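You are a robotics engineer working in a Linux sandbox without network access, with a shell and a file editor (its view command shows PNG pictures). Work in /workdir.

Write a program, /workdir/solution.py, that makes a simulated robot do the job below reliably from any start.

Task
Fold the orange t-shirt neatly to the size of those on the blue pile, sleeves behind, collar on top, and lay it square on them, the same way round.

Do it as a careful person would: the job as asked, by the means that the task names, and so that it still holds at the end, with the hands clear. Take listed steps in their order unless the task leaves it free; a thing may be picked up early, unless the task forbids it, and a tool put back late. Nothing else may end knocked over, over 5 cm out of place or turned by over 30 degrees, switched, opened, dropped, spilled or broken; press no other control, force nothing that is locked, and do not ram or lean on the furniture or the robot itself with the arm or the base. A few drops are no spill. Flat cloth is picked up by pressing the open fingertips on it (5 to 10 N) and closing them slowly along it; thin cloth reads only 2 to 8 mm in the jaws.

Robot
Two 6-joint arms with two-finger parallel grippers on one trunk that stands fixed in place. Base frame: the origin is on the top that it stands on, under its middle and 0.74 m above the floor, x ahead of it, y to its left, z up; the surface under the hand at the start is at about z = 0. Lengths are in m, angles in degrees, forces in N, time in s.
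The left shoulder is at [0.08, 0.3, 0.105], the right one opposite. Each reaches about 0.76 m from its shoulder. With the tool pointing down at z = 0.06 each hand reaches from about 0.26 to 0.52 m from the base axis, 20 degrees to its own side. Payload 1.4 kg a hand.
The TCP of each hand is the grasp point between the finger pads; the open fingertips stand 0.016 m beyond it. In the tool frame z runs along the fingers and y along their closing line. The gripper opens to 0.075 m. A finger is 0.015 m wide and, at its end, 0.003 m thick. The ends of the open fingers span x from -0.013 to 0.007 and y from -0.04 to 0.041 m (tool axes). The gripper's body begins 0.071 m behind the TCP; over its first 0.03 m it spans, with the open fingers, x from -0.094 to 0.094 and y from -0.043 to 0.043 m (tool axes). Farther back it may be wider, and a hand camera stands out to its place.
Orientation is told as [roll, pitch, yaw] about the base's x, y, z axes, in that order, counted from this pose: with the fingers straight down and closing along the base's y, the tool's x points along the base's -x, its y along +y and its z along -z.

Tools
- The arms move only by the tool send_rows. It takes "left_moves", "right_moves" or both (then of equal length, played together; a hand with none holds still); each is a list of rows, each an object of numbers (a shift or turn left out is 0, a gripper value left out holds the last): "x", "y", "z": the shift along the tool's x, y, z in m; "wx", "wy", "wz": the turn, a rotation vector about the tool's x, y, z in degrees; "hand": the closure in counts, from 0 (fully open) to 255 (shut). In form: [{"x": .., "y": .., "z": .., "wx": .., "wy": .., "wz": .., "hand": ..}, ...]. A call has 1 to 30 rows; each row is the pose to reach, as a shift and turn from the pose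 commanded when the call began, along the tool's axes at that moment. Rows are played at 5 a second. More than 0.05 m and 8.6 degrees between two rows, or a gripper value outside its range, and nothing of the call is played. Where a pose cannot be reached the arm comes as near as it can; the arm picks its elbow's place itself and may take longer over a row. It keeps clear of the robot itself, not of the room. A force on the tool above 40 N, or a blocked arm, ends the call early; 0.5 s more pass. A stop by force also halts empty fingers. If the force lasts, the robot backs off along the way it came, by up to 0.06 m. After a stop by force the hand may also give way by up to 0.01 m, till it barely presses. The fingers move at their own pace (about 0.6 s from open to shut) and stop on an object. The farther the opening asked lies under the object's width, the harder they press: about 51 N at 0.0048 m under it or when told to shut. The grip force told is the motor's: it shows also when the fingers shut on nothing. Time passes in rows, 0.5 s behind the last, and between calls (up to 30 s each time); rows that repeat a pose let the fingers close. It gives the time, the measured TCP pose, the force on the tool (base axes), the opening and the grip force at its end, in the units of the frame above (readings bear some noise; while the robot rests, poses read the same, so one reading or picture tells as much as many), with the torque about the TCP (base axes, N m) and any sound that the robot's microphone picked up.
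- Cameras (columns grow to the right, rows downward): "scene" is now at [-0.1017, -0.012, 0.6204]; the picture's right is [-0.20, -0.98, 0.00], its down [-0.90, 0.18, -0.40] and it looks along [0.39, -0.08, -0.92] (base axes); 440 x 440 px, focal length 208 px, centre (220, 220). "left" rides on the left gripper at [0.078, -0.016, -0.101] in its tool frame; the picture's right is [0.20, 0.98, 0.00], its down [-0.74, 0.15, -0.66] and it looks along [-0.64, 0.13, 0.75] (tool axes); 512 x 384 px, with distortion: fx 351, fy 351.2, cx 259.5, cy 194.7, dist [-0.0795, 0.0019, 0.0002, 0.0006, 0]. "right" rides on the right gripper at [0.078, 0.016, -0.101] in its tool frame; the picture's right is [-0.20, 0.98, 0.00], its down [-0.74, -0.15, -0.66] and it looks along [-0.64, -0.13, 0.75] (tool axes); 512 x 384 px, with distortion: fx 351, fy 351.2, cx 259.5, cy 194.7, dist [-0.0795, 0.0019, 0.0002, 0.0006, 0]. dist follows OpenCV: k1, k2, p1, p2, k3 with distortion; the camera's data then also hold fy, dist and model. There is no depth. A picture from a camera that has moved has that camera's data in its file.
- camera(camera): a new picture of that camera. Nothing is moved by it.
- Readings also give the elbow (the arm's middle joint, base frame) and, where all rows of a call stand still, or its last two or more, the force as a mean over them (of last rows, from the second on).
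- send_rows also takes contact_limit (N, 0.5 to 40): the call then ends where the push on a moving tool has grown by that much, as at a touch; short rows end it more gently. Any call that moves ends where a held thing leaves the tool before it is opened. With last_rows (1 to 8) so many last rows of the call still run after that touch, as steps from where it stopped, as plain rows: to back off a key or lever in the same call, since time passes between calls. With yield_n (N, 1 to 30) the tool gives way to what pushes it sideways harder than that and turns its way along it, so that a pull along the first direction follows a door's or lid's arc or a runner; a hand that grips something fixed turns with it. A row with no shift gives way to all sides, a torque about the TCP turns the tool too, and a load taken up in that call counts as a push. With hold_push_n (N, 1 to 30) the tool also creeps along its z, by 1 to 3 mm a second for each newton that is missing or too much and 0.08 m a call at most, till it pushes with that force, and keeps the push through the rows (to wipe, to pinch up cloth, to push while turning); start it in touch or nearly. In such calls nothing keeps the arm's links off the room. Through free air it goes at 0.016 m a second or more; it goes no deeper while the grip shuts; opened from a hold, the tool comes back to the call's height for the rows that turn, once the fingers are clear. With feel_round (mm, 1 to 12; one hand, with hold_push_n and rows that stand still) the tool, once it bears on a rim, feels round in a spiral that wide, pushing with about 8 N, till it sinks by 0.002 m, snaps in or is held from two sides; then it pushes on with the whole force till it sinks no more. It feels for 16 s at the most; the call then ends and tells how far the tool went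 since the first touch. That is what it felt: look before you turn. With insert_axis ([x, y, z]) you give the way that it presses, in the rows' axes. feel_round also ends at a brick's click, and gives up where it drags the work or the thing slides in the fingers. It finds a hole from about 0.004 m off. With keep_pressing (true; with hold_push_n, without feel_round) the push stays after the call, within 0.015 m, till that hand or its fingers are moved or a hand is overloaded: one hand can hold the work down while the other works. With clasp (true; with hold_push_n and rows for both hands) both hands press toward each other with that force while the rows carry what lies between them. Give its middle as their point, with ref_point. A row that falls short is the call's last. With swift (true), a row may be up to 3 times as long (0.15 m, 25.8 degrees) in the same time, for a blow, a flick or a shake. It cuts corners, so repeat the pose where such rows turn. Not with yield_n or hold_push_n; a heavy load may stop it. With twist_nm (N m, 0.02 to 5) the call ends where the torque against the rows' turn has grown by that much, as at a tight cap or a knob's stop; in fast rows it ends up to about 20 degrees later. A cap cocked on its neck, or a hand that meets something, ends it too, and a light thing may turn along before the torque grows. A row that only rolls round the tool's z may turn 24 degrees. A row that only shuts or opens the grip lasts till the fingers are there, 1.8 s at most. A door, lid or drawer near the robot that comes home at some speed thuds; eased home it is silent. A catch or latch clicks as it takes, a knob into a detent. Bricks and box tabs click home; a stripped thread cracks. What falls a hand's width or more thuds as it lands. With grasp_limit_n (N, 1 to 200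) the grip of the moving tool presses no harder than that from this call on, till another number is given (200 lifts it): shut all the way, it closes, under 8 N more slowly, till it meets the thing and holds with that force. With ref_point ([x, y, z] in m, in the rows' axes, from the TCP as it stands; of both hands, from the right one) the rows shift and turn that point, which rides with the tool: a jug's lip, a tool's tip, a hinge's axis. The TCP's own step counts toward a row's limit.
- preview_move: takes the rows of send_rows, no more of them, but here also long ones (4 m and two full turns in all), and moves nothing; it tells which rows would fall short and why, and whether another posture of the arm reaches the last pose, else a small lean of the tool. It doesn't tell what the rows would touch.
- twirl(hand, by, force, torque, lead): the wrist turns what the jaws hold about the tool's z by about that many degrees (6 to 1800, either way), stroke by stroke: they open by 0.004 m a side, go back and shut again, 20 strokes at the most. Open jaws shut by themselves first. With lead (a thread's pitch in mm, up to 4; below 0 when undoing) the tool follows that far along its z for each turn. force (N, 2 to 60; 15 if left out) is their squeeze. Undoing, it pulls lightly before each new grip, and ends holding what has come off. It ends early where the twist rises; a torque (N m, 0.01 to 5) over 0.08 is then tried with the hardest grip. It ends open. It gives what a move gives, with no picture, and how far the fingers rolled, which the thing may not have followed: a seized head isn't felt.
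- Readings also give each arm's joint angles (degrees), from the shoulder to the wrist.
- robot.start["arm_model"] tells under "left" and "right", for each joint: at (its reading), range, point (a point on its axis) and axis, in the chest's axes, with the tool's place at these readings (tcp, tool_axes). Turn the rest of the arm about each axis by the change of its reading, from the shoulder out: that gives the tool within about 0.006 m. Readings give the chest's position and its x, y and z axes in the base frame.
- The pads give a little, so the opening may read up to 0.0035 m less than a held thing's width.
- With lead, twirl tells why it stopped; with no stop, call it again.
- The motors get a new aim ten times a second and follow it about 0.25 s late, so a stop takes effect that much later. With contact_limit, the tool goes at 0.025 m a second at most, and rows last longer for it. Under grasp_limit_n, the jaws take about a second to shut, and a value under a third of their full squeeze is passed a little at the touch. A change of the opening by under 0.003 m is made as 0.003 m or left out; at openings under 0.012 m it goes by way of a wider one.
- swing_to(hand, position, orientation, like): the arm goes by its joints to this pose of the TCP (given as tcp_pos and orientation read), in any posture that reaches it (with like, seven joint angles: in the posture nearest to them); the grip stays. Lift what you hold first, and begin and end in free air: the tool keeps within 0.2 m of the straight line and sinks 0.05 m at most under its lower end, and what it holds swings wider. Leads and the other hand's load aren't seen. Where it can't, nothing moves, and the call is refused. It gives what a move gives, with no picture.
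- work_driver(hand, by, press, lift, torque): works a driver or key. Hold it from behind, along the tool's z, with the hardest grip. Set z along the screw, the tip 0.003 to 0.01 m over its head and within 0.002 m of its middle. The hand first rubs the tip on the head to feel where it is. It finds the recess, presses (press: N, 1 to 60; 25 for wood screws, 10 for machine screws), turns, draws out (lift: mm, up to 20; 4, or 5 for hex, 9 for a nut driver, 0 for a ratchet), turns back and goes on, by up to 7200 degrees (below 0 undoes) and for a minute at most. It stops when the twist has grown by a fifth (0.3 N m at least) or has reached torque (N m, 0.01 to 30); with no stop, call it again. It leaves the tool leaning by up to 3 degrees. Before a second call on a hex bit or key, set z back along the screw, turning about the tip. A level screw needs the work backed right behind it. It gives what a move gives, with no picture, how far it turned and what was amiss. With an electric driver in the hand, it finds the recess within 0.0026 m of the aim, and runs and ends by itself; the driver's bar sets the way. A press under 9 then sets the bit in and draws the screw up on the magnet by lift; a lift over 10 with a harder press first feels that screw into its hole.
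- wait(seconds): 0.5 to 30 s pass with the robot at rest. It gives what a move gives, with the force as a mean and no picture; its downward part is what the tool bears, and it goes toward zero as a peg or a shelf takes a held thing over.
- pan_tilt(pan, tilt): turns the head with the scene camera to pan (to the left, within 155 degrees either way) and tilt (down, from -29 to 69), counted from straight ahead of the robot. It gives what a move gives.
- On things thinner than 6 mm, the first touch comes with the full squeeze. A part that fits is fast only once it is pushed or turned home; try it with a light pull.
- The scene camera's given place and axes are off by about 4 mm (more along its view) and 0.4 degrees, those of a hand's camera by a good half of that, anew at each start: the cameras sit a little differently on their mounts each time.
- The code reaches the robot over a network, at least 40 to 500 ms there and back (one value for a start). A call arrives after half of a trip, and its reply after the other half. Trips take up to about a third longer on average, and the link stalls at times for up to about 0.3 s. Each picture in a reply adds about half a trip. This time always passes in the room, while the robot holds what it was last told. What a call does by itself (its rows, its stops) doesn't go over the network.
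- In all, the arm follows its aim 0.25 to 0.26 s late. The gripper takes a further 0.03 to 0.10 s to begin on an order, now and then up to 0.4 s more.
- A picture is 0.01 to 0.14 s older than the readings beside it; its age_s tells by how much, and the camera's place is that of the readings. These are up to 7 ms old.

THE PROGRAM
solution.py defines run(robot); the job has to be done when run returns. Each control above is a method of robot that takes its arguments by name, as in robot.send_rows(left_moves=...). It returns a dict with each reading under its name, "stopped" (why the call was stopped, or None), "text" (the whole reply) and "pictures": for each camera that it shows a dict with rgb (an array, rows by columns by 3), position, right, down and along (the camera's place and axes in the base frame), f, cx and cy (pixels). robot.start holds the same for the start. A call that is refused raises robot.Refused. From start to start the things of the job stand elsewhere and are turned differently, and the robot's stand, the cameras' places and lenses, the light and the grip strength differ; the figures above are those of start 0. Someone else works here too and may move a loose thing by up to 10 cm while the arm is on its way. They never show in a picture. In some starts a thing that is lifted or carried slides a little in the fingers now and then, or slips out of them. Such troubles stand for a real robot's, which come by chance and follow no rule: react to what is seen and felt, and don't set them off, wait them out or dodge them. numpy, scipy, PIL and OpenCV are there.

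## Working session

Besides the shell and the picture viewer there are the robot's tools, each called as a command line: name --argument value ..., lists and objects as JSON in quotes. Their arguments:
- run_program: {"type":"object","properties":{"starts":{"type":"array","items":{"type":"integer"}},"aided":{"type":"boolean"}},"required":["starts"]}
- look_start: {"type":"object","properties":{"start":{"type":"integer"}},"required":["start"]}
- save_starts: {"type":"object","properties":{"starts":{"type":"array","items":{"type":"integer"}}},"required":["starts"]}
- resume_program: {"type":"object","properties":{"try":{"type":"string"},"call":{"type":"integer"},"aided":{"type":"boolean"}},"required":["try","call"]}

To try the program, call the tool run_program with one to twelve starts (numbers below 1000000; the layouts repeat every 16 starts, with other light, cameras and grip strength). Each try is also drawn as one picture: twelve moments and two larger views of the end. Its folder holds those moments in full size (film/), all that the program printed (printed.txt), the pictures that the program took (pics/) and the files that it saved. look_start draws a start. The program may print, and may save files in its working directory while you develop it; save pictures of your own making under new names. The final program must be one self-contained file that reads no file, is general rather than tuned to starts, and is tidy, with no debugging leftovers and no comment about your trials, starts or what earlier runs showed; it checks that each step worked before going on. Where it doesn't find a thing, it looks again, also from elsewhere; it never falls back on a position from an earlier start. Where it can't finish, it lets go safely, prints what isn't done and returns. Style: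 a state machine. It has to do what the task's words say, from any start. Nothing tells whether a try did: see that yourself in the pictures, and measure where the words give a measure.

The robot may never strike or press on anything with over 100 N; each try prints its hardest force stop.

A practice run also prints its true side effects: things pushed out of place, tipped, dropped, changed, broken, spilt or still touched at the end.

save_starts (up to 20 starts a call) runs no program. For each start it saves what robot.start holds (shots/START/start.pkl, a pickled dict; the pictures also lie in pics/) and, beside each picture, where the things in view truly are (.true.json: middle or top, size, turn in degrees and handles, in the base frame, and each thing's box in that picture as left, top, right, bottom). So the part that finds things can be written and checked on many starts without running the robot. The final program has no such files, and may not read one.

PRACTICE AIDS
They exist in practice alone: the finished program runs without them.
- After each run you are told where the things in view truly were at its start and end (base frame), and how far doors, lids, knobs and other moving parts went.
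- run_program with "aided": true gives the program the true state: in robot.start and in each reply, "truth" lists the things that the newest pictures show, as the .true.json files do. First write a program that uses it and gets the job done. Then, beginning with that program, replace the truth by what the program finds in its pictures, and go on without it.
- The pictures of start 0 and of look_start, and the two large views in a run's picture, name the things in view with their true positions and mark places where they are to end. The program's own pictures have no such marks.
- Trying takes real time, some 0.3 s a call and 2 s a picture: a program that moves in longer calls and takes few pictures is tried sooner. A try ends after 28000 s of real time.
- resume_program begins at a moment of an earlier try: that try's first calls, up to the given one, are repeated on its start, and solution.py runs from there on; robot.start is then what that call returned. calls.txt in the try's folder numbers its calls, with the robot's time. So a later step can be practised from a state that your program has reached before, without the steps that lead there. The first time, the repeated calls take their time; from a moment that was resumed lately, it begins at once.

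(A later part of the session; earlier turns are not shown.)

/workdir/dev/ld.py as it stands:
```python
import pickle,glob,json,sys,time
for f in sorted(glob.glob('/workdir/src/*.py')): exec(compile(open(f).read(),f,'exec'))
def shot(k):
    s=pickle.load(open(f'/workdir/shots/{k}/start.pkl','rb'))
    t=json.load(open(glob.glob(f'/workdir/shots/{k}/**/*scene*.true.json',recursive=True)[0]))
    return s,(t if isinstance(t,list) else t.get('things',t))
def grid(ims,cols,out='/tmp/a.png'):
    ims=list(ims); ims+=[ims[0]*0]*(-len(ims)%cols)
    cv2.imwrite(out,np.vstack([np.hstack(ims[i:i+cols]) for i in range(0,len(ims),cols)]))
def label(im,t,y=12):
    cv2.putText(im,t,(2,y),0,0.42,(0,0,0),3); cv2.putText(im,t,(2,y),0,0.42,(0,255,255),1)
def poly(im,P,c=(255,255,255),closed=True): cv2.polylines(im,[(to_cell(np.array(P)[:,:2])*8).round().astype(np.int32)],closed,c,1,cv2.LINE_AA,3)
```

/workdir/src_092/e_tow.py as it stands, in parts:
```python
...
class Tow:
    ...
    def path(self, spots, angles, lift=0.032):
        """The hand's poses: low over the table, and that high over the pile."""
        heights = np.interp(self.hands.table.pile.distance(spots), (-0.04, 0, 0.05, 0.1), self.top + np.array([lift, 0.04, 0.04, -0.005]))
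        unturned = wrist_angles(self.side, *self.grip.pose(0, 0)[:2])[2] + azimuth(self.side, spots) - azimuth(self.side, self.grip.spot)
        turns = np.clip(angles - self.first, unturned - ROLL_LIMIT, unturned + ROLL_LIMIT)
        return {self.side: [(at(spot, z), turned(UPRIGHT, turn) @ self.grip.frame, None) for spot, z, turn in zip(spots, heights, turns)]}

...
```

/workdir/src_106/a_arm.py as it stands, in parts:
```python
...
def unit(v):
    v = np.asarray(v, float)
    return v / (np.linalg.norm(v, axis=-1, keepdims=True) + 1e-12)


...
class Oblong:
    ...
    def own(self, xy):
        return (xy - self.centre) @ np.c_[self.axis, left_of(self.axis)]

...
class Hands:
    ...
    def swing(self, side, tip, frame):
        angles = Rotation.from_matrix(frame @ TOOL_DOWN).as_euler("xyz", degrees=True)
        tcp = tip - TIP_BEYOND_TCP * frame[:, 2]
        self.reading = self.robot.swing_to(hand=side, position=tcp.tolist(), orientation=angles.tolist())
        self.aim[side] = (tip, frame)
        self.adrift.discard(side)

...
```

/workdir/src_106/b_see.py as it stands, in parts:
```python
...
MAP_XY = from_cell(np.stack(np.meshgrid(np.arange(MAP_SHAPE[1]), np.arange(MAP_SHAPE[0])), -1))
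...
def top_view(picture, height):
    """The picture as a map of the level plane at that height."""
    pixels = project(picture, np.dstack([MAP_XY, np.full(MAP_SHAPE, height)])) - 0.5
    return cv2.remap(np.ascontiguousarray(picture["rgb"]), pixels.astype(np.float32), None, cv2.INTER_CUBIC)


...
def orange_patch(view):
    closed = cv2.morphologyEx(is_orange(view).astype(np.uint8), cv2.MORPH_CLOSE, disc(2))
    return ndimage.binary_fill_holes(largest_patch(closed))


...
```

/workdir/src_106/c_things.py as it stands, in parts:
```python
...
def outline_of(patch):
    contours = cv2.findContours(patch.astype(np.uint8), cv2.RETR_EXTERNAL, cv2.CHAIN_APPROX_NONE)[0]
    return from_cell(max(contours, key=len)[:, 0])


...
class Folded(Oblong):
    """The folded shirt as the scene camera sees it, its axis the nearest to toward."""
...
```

View /tmp/a.png

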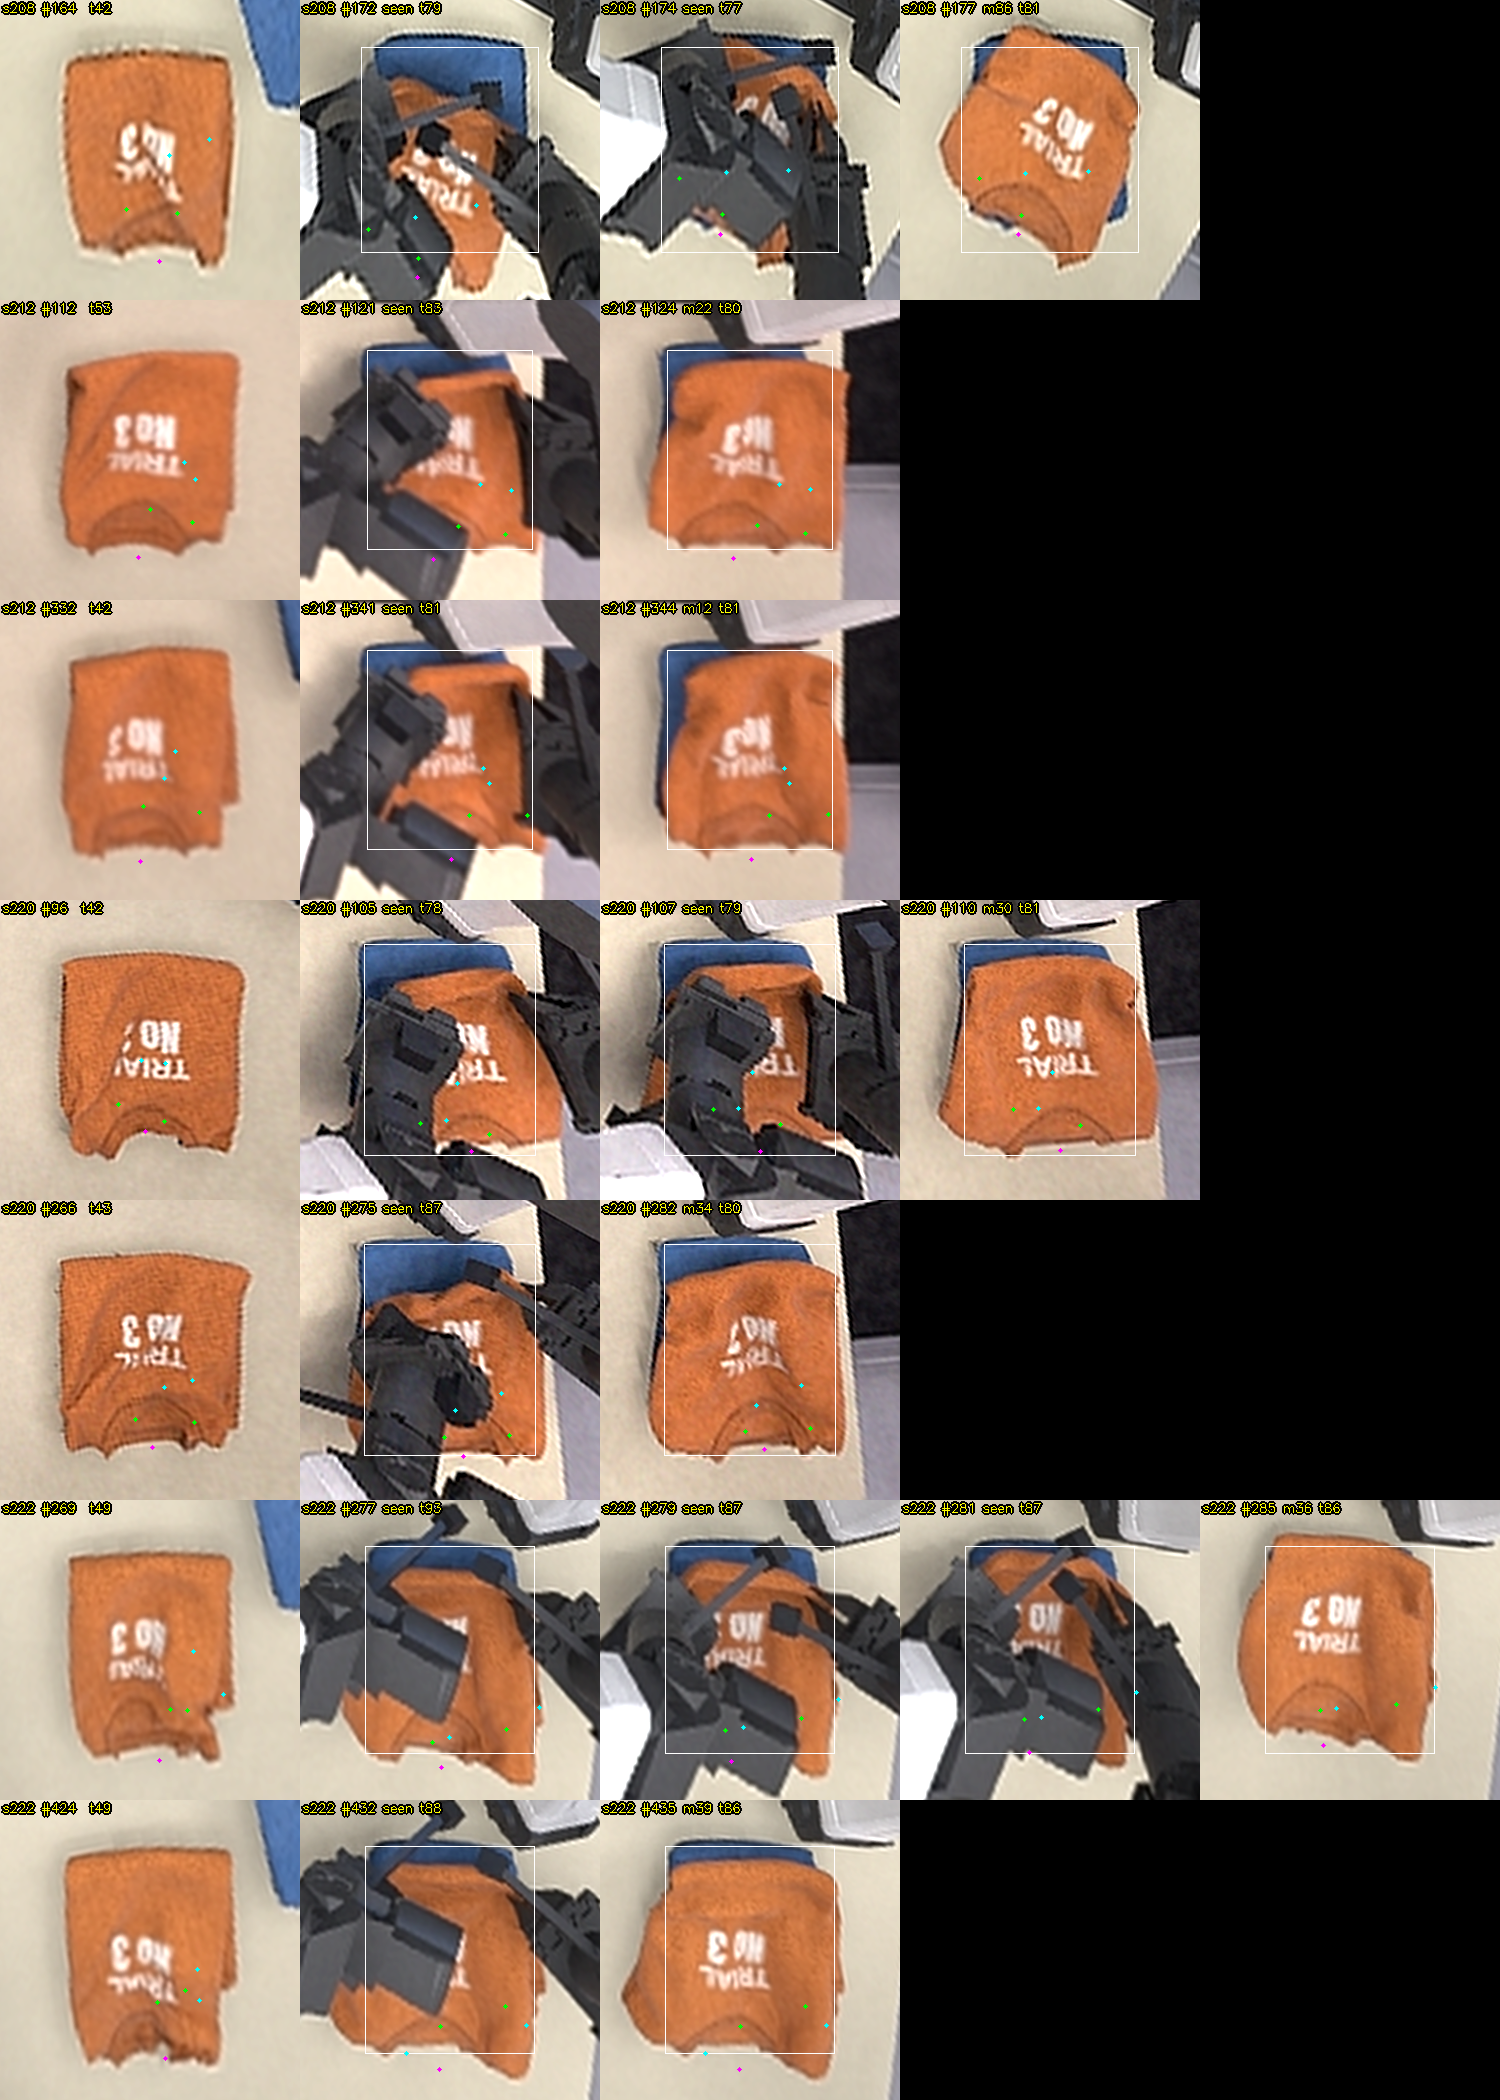

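```bash
cd /workdir; python3 dev/onp.py 106 270 bs 215 216 219 221
```

```text
(no output)
```

View /tmp/a.png

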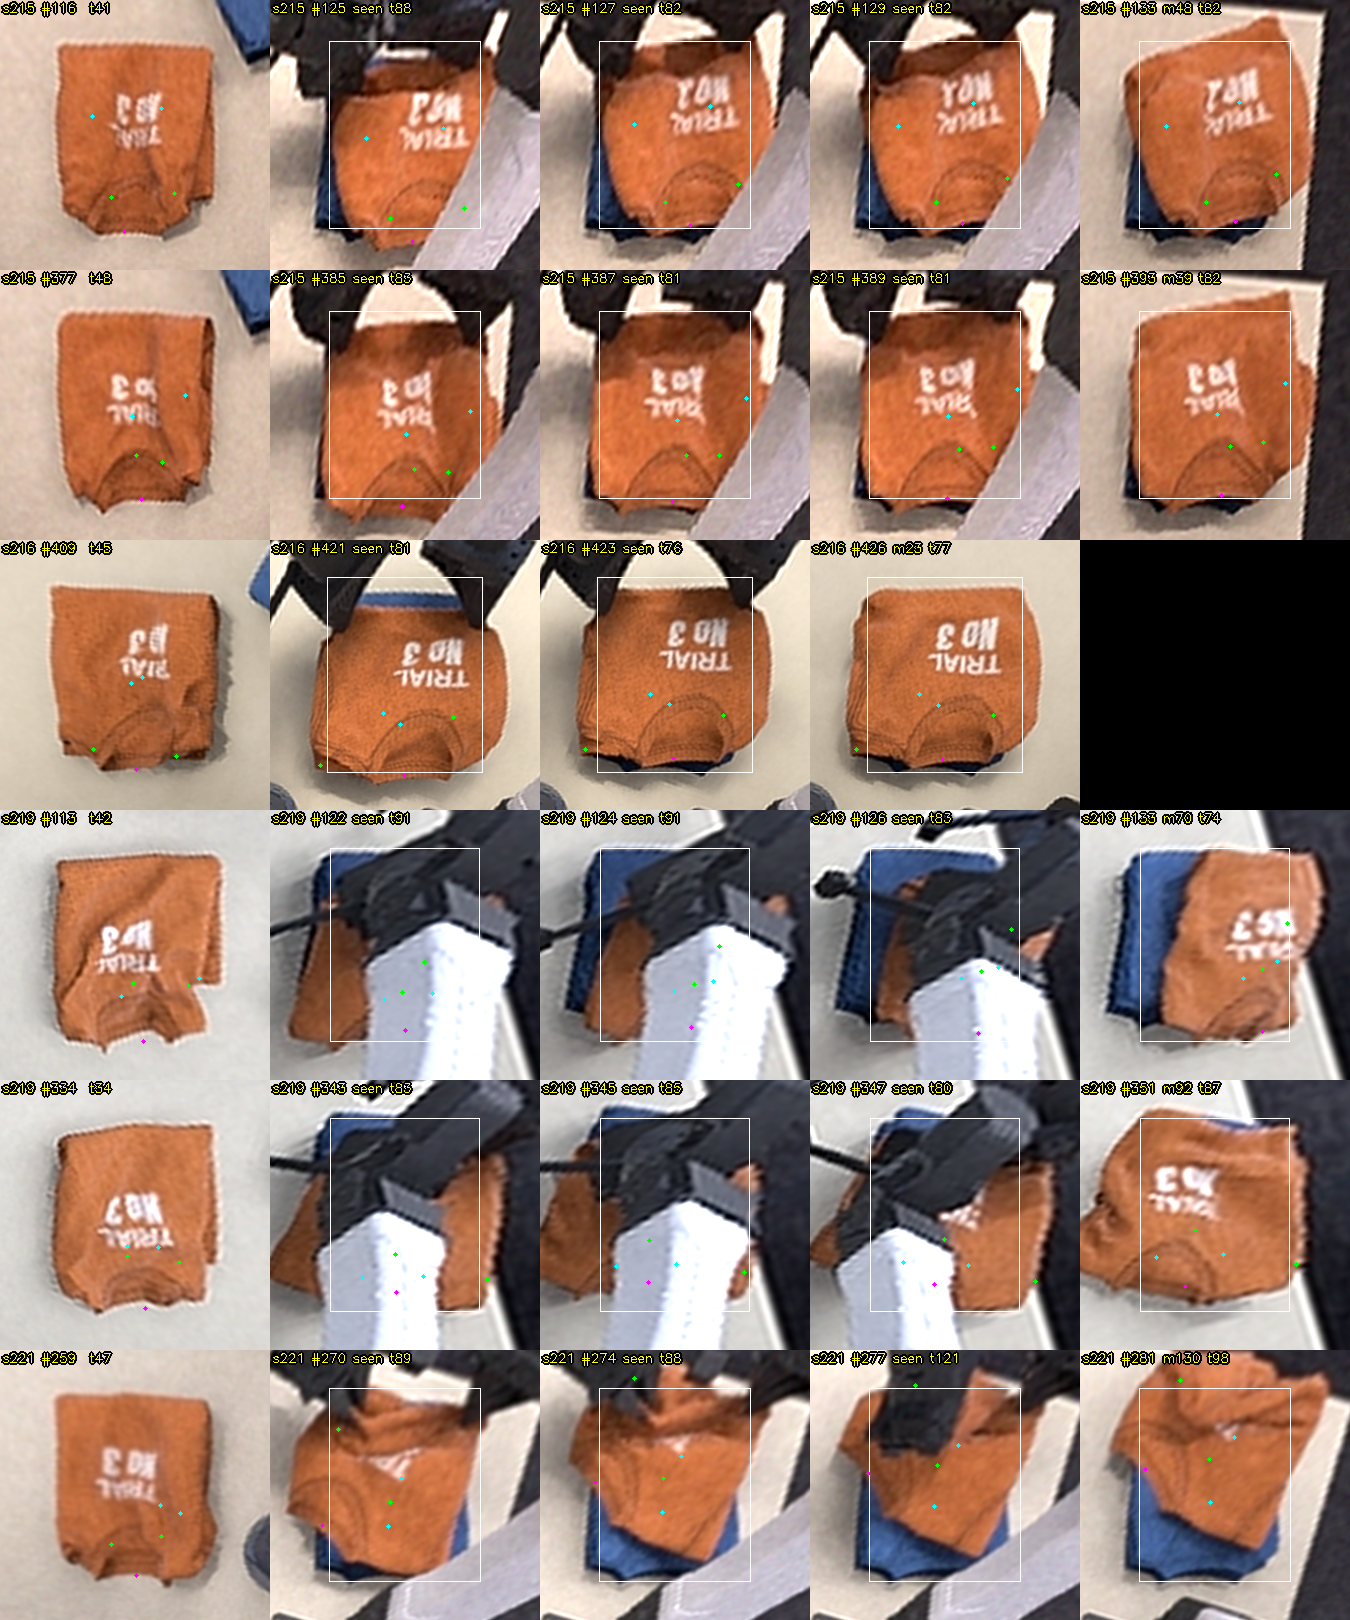

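```bash
cd /workdir; cat dev/ld.py; cat > dev/pk_data.py <<'E'
exec(open('/workdir/dev/ld.py').read()); import re,os
def packets(runs):
    out=[]
    for d in sorted(sum([glob.glob(f'/workdir/runs/{r}_*') for r in runs],[])):
        for f in sorted(glob.glob(d+'/t*packet.jpg')):
            n=int(os.path.basename(f)[1:4]); c=pickle.load(open(d+'/cam%03d.pkl'%n,'rb')); t=[x for x in c['truth'] if 'orange' in x['name']][0]
            fl=0.042*(t['centre'][2]>0.04)
            if 'corners' in t and t['lies_open']<0.33: out.append((os.path.basename(d),n,c['pic'],t,fl))
    return out
E
cat > /tmp/cal.py <<'E'
exec(open('/workdir/dev/pk_data.py').read())
D=packets(['096','098','106']); print(len(D))
rows=[]
for name,n,p,t,fl in D:
    nk=np.array(t['neck']); C=np.array(t['corners']); pk=Folded(p,fl+np.array([0.008,0.02]),np.array(t['centre'][:2])-nk[:2])
    if pk.fill<0.92: continue
    o=pk.own(C[:,:2]); closed=o[:,0]>0
    if closed.sum()!=2: continue
    ray=pk.centre-p['position'][:2]; H=p['position'][2]-fl-0.015
    q=pk.own(MAP_XY[orange_patch(top_view(p,fl+0.0))])  # silhouette on the floor plane
    ca=pk.own(p['position'][:2]); h=p['position'][2]-fl
    def edge(sel,k,sg): return sg*np.percentile(sg*q[sel,k],99)
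    sh=pk.own(pk.centre+np.array([0,0]))
    # closed end: silhouette on the floor plane vs true
    e=edge(np.abs(q[:,1])<0.07,0,1); rows.append(('closed',(e-ca[0])/h,e-o[closed,0].mean(),fl,C[closed,2].mean()-fl))
    e=-edge(np.abs(q[:,1]-pk.own(nk[:2])[1])<0.006,0,-1); rows.append(('neck',(e+ca[0])/h,e+pk.own(nk[:2])[0],fl,nk[2]-fl))
    for sg in (1,-1):
        k=np.argmax(sg*o[:,1]+closed); e=sg*edge(np.abs(q[:,0]-o[k,0]+0.02)<0.015,1,sg); rows.append(('side_closed',(e-sg*ca[1])/h,e-sg*o[k,1],fl,C[k,2]-fl))
        k=np.argmax(sg*o[:,1]-closed); e=sg*edge(np.abs(q[:,0]-o[k,0]-0.02)<0.015,1,sg); rows.append(('side_open',(e-sg*ca[1])/h,e-sg*o[k,1],fl,C[k,2]-fl))
for kind in ('closed','neck','side_closed','side_open'):
    R=np.array([r[1:] for r in rows if r[0]==kind]); print(kind,'mean z %.3f'%R[:,3].mean())
    for lo,hi in ((-2,-0.7),(-0.7,-0.4),(-0.4,0),(0,0.4),(0.4,0.7),(0.7,1),(1,2)):
        for f in (0,1):
            k=(R[:,0]>lo)&(R[:,0]<=hi)&((R[:,2]>0)==f)
            if k.sum(): print('   tan %5.2f pile %d n %2d  resid %6.1f +- %4.1f'%(R[k,0].mean(),f,k.sum(),1000*np.median(R[k,1]),1000*R[k,1].std()))
E
python3 /tmp/cal.py
```

```text
import pickle,glob,json,sys,time
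for f in sorted(glob.glob('/workdir/src/*.py')): exec(compile(open(f).read(),f,'exec'))
def shot(k):
    s=pickle.load(open(f'/workdir/shots/{k}/start.pkl','rb'))
    t=json.load(open(glob.glob(f'/workdir/shots/{k}/**/*scene*.true.json',recursive=True)[0]))
    return s,(t if isinstance(t,list) else t.get('things',t))
def grid(ims,cols,out='/tmp/a.png'):
    ims=list(ims); ims+=[ims[0]*0]*(-len(ims)%cols)
    cv2.imwrite(out,np.vstack([np.hstack(ims[i:i+cols]) for i in range(0,len(ims),cols)]))
def label(im,t,y=12):
    cv2.putText(im,t,(2,y),0,0.42,(0,0,0),3); cv2.putText(im,t,(2,y),0,0.42,(0,255,255),1)
def poly(im,P,c=(255,255,255),closed=True): cv2.polylines(im,[(to_cell(np.array(P)[:,:2])*8).round().astype(np.int32)],closed,c,1,cv2.LINE_AA,3)
93
closed mean z 0.018
   tan -0.73 pile 0 n  3  resid    1.5 +-  2.3
   tan -0.55 pile 0 n  7  resid    0.6 +-  3.8
   tan -0.42 pile 1 n  3  resid    9.5 +-  5.0
   tan -0.17 pile 0 n 38  resid    0.9 +-  4.7
   tan -0.37 pile 1 n  5  resid   10.4 +-  5.5
   tan  0.21 pile 0 n  2  resid    4.9 +-  0.2
   tan  0.49 pile 0 n 16  resid   11.3 +-  4.7
   tan  0.67 pile 1 n  2  resid   19.0 +-  1.3
   tan  0.92 pile 1 n 10  resid   20.3 +-  3.1
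   tan  1.07 pile 1 n  4  resid   33.0 +-  7.9
neck mean z 0.004
   tan -0.57 pile 1 n 14  resid   -0.4 +-  5.0
   tan -0.14 pile 0 n 17  resid   -3.5 +-  3.3
   tan -0.29 pile 1 n  2  resid   -1.4 +-  2.3
   tan  0.35 pile 0 n  4  resid    1.1 +-  7.5
   tan  0.51 pile 0 n 35  resid   -0.2 +- 11.2
   tan  0.69 pile 1 n  1  resid   -8.7 +-  0.0
   tan  0.89 pile 0 n  7  resid   -4.7 +-  8.2
   tan  0.75 pile 1 n  7  resid    0.0 +-  4.9
   tan  1.06 pile 0 n  3  resid   -6.3 +-  3.2
side_closed mean z 0.018
   tan -0.44 pile 0 n 12  resid   -5.5 +-  4.1
   tan -0.48 pile 1 n  7  resid  -11.8 +-  6.3
   tan -0.28 pile 0 n 51  resid   -4.0 +-  5.7
   tan -0.13 pile 1 n 11  resid    3.8 +-  6.7
   tan  0.24 pile 0 n 13  resid    3.3 +-  6.4
   tan  0.21 pile 1 n 16  resid    5.5 +-  7.3
   tan  0.62 pile 0 n 42  resid   13.6 +-  5.3
   tan  0.51 pile 1 n  7  resid    8.9 +-  8.9
   tan  0.75 pile 0 n 14  resid   17.0 +-  7.5
   tan  0.81 pile 1 n  7  resid   23.4 +-  6.5
side_open mean z 0.014
   tan -0.44 pile 0 n 13  resid   -1.8 +-  5.8
   tan -0.48 pile 1 n  5  resid   -4.5 +-  4.8
   tan -0.28 pile 0 n 51  resid    1.1 +-  7.5
   tan -0.16 pile 1 n 13  resid    5.1 +-  8.4
   tan  0.25 pile 0 n 12  resid    8.8 +-  7.2
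   tan  0.23 pile 1 n 17  resid    1.5 +-  5.6
   tan  0.61 pile 0 n 42  resid   16.9 +- 10.6
   tan  0.54 pile 1 n  6  resid   11.0 +-  7.6
   tan  0.74 pile 0 n 14  resid   18.1 +-  9.1
   tan  0.81 pile 1 n  7  resid   20.2 +- 11.2
```

```bash
cd /workdir; cat > /tmp/cal2.py <<'E'
exec(open('/workdir/dev/pk_data.py').read())
class Packet(Folded):
    def __init__(self, picture, floor, toward):
        super().__init__(picture, floor + np.array([0.008,0.022]), toward)
        thick = np.clip((self.own(MAP_XY)[..., 0] + self.length / 2 - 0.02) / 0.025, 0, 1)
        super().__init__(picture, floor + 0.002 + thick * (np.array([0.008,0.022])[:, None, None] - 0.002), toward)
D=packets(['096','098','106'])
R=[]
for name,n,p,t,fl in D:
    nk=np.array(t['neck']); C=np.array(t['corners']); tw=np.array(t['centre'][:2])-nk[:2]; pk=Folded(p,fl+np.array([0.008,0.02]),tw); p2=Packet(p,fl,tw)
    if pk.fill<0.9: continue
    o=p2.own(C[:,:2]); closed=o[:,0]>0
    if closed.sum()!=2: continue
    Lt=o[closed,0].mean()-p2.own(nk[:2])[0]+0.016; q=p2.own(outline_of(p2.patch)); view=unit(p2.centre-p['position'][:2])@p2.axis
    R.append((view,fl>0,Lt,pk.length,p2.length,np.ptp(q[:,0]),np.ptp(o[:,1]),pk.width,p2.width,np.ptp(q[:,1]),p2.fill-pk.fill,nk[2]-fl))
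    if name[:3]=='106' and fl: print(name,n,'view %.1f'%view,'L true %.0f old %.0f new %.0f ext %.0f | W corners %.0f old %.0f new %.0f ext %.0f'%tuple(1000*np.array(R[-1][2:10])),'fill %.2f over %.3f nz %.3f'%(p2.fill,p2.overhang,nk[2]-fl))
R=np.array(R); R=R[R[:,11]<0.012]
for f in (0,1):
  for lo,hi in ((-1,-0.3),(-0.3,0.3),(0.3,1)):
    k=(R[:,0]>lo)&(R[:,0]<=hi)&(R[:,1]==f)
    if k.sum(): print('pile',f,'view',lo,'n',k.sum(),'true %.0f+-%.0f'%(1000*R[k,2].mean(),1000*R[k,2].std()),*['%s %+.0f+-%.0f'%(s,1000*(R[k,j]-R[k,2]).mean(),1000*(R[k,j]-R[k,2]).std()) for s,j in (('old',3),('new',4),('ext',5))],'| W',*['%s %+.0f+-%.0f'%(s,1000*(R[k,j]-R[k,6]).mean(),1000*(R[k,j]-R[k,6]).std()) for s,j in (('old',7),('new',8),('ext',9))],'dfill %.3f'%R[k,10].mean())
E
python3 /tmp/cal2.py
```

```text
106_start208 177 view -0.9 L true 209 old 195 new 213 ext 234 | W corners 198 old 191 new 192 ext 208 fill 0.93 over 0.016 nz 0.006
106_start209 147 view 1.0 L true 225 old 240 new 235 ext 246 | W corners 169 old 176 new 175 ext 182 fill 0.97 over 0.006 nz 0.000
106_start209 291 view 1.0 L true 228 old 248 new 242 ext 257 | W corners 172 old 182 new 182 ext 188 fill 0.97 over 0.008 nz -0.012
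106_start211 163 view 1.0 L true 218 old 212 new 207 ext 224 | W corners 215 old 206 new 205 ext 216 fill 0.95 over 0.014 nz 0.010
106_start212 124 view -0.7 L true 213 old 197 new 209 ext 219 | W corners 203 old 200 new 204 ext 218 fill 0.96 over 0.008 nz 0.002
106_start212 344 view -0.7 L true 219 old 207 new 221 ext 235 | W corners 185 old 190 new 194 ext 211 fill 0.91 over 0.009 nz 0.001
106_start214 221 view 1.0 L true 235 old 238 new 232 ext 245 | W corners 184 old 200 new 199 ext 214 fill 0.96 over 0.011 nz -0.008
106_start215 133 view 0.5 L true 226 old 219 new 216 ext 227 | W corners 186 old 203 new 202 ext 211 fill 0.97 over 0.006 nz 0.001
106_start215 393 view 0.6 L true 233 old 230 new 226 ext 239 | W corners 202 old 217 new 215 ext 235 fill 0.94 over 0.012 nz 0.001
106_start216 426 view 0.8 L true 212 old 206 new 203 ext 217 | W corners 213 old 222 new 221 ext 230 fill 0.97 over 0.010 nz 0.002
106_start219 351 view 0.7 L true 218 old 209 new 206 ext 232 | W corners 255 old 258 new 251 ext 282 fill 0.92 over 0.018 nz -0.017
106_start220 110 view -0.7 L true 220 old 197 new 210 ext 227 | W corners 215 old 217 new 222 ext 244 fill 0.93 over 0.012 nz -0.003
106_start220 282 view -0.7 L true 203 old 198 new 211 ext 223 | W corners 206 old 201 new 204 ext 220 fill 0.95 over 0.009 nz 0.000
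106_start221 281 view 0.9 L true 177 old 212 new 207 ext 224 | W corners 216 old 207 new 207 ext 223 fill 0.90 over 0.013 nz 0.001
106_start222 285 view -0.8 L true 226 old 213 new 229 ext 245 | W corners 173 old 203 new 204 ext 214 fill 0.94 over 0.013 nz 0.001
106_start223 200 view 0.9 L true 214 old 212 new 207 ext 221 | W corners 201 old 198 new 198 ext 205 fill 0.97 over 0.009 nz 0.001
pile 0 view -1 n 41 true 229+-7 old -16+-7 new -5+-7 ext +9+-9 | W old +0+-7 new +0+-7 ext +10+-8 dfill -0.000
pile 0 view -0.3 n 1 true 227+-0 old -12+-0 new -6+-0 ext +10+-0 | W old +18+-0 new +18+-0 ext +25+-0 dfill 0.002
pile 0 view 0.3 n 16 true 230+-6 old -12+-3 new -13+-3 ext -2+-5 | W old +1+-5 new +0+-6 ext +10+-6 dfill 0.002
pile 1 view -1 n 8 true 217+-8 old -13+-5 new +1+-6 ext +16+-6 | W old +5+-11 new +8+-11 ext +24+-10 dfill -0.008
pile 1 view 0.3 n 18 true 221+-13 old -1+-12 new -6+-12 ext +8+-13 | W old +4+-10 new +3+-10 ext +15+-11 dfill 0.001
```

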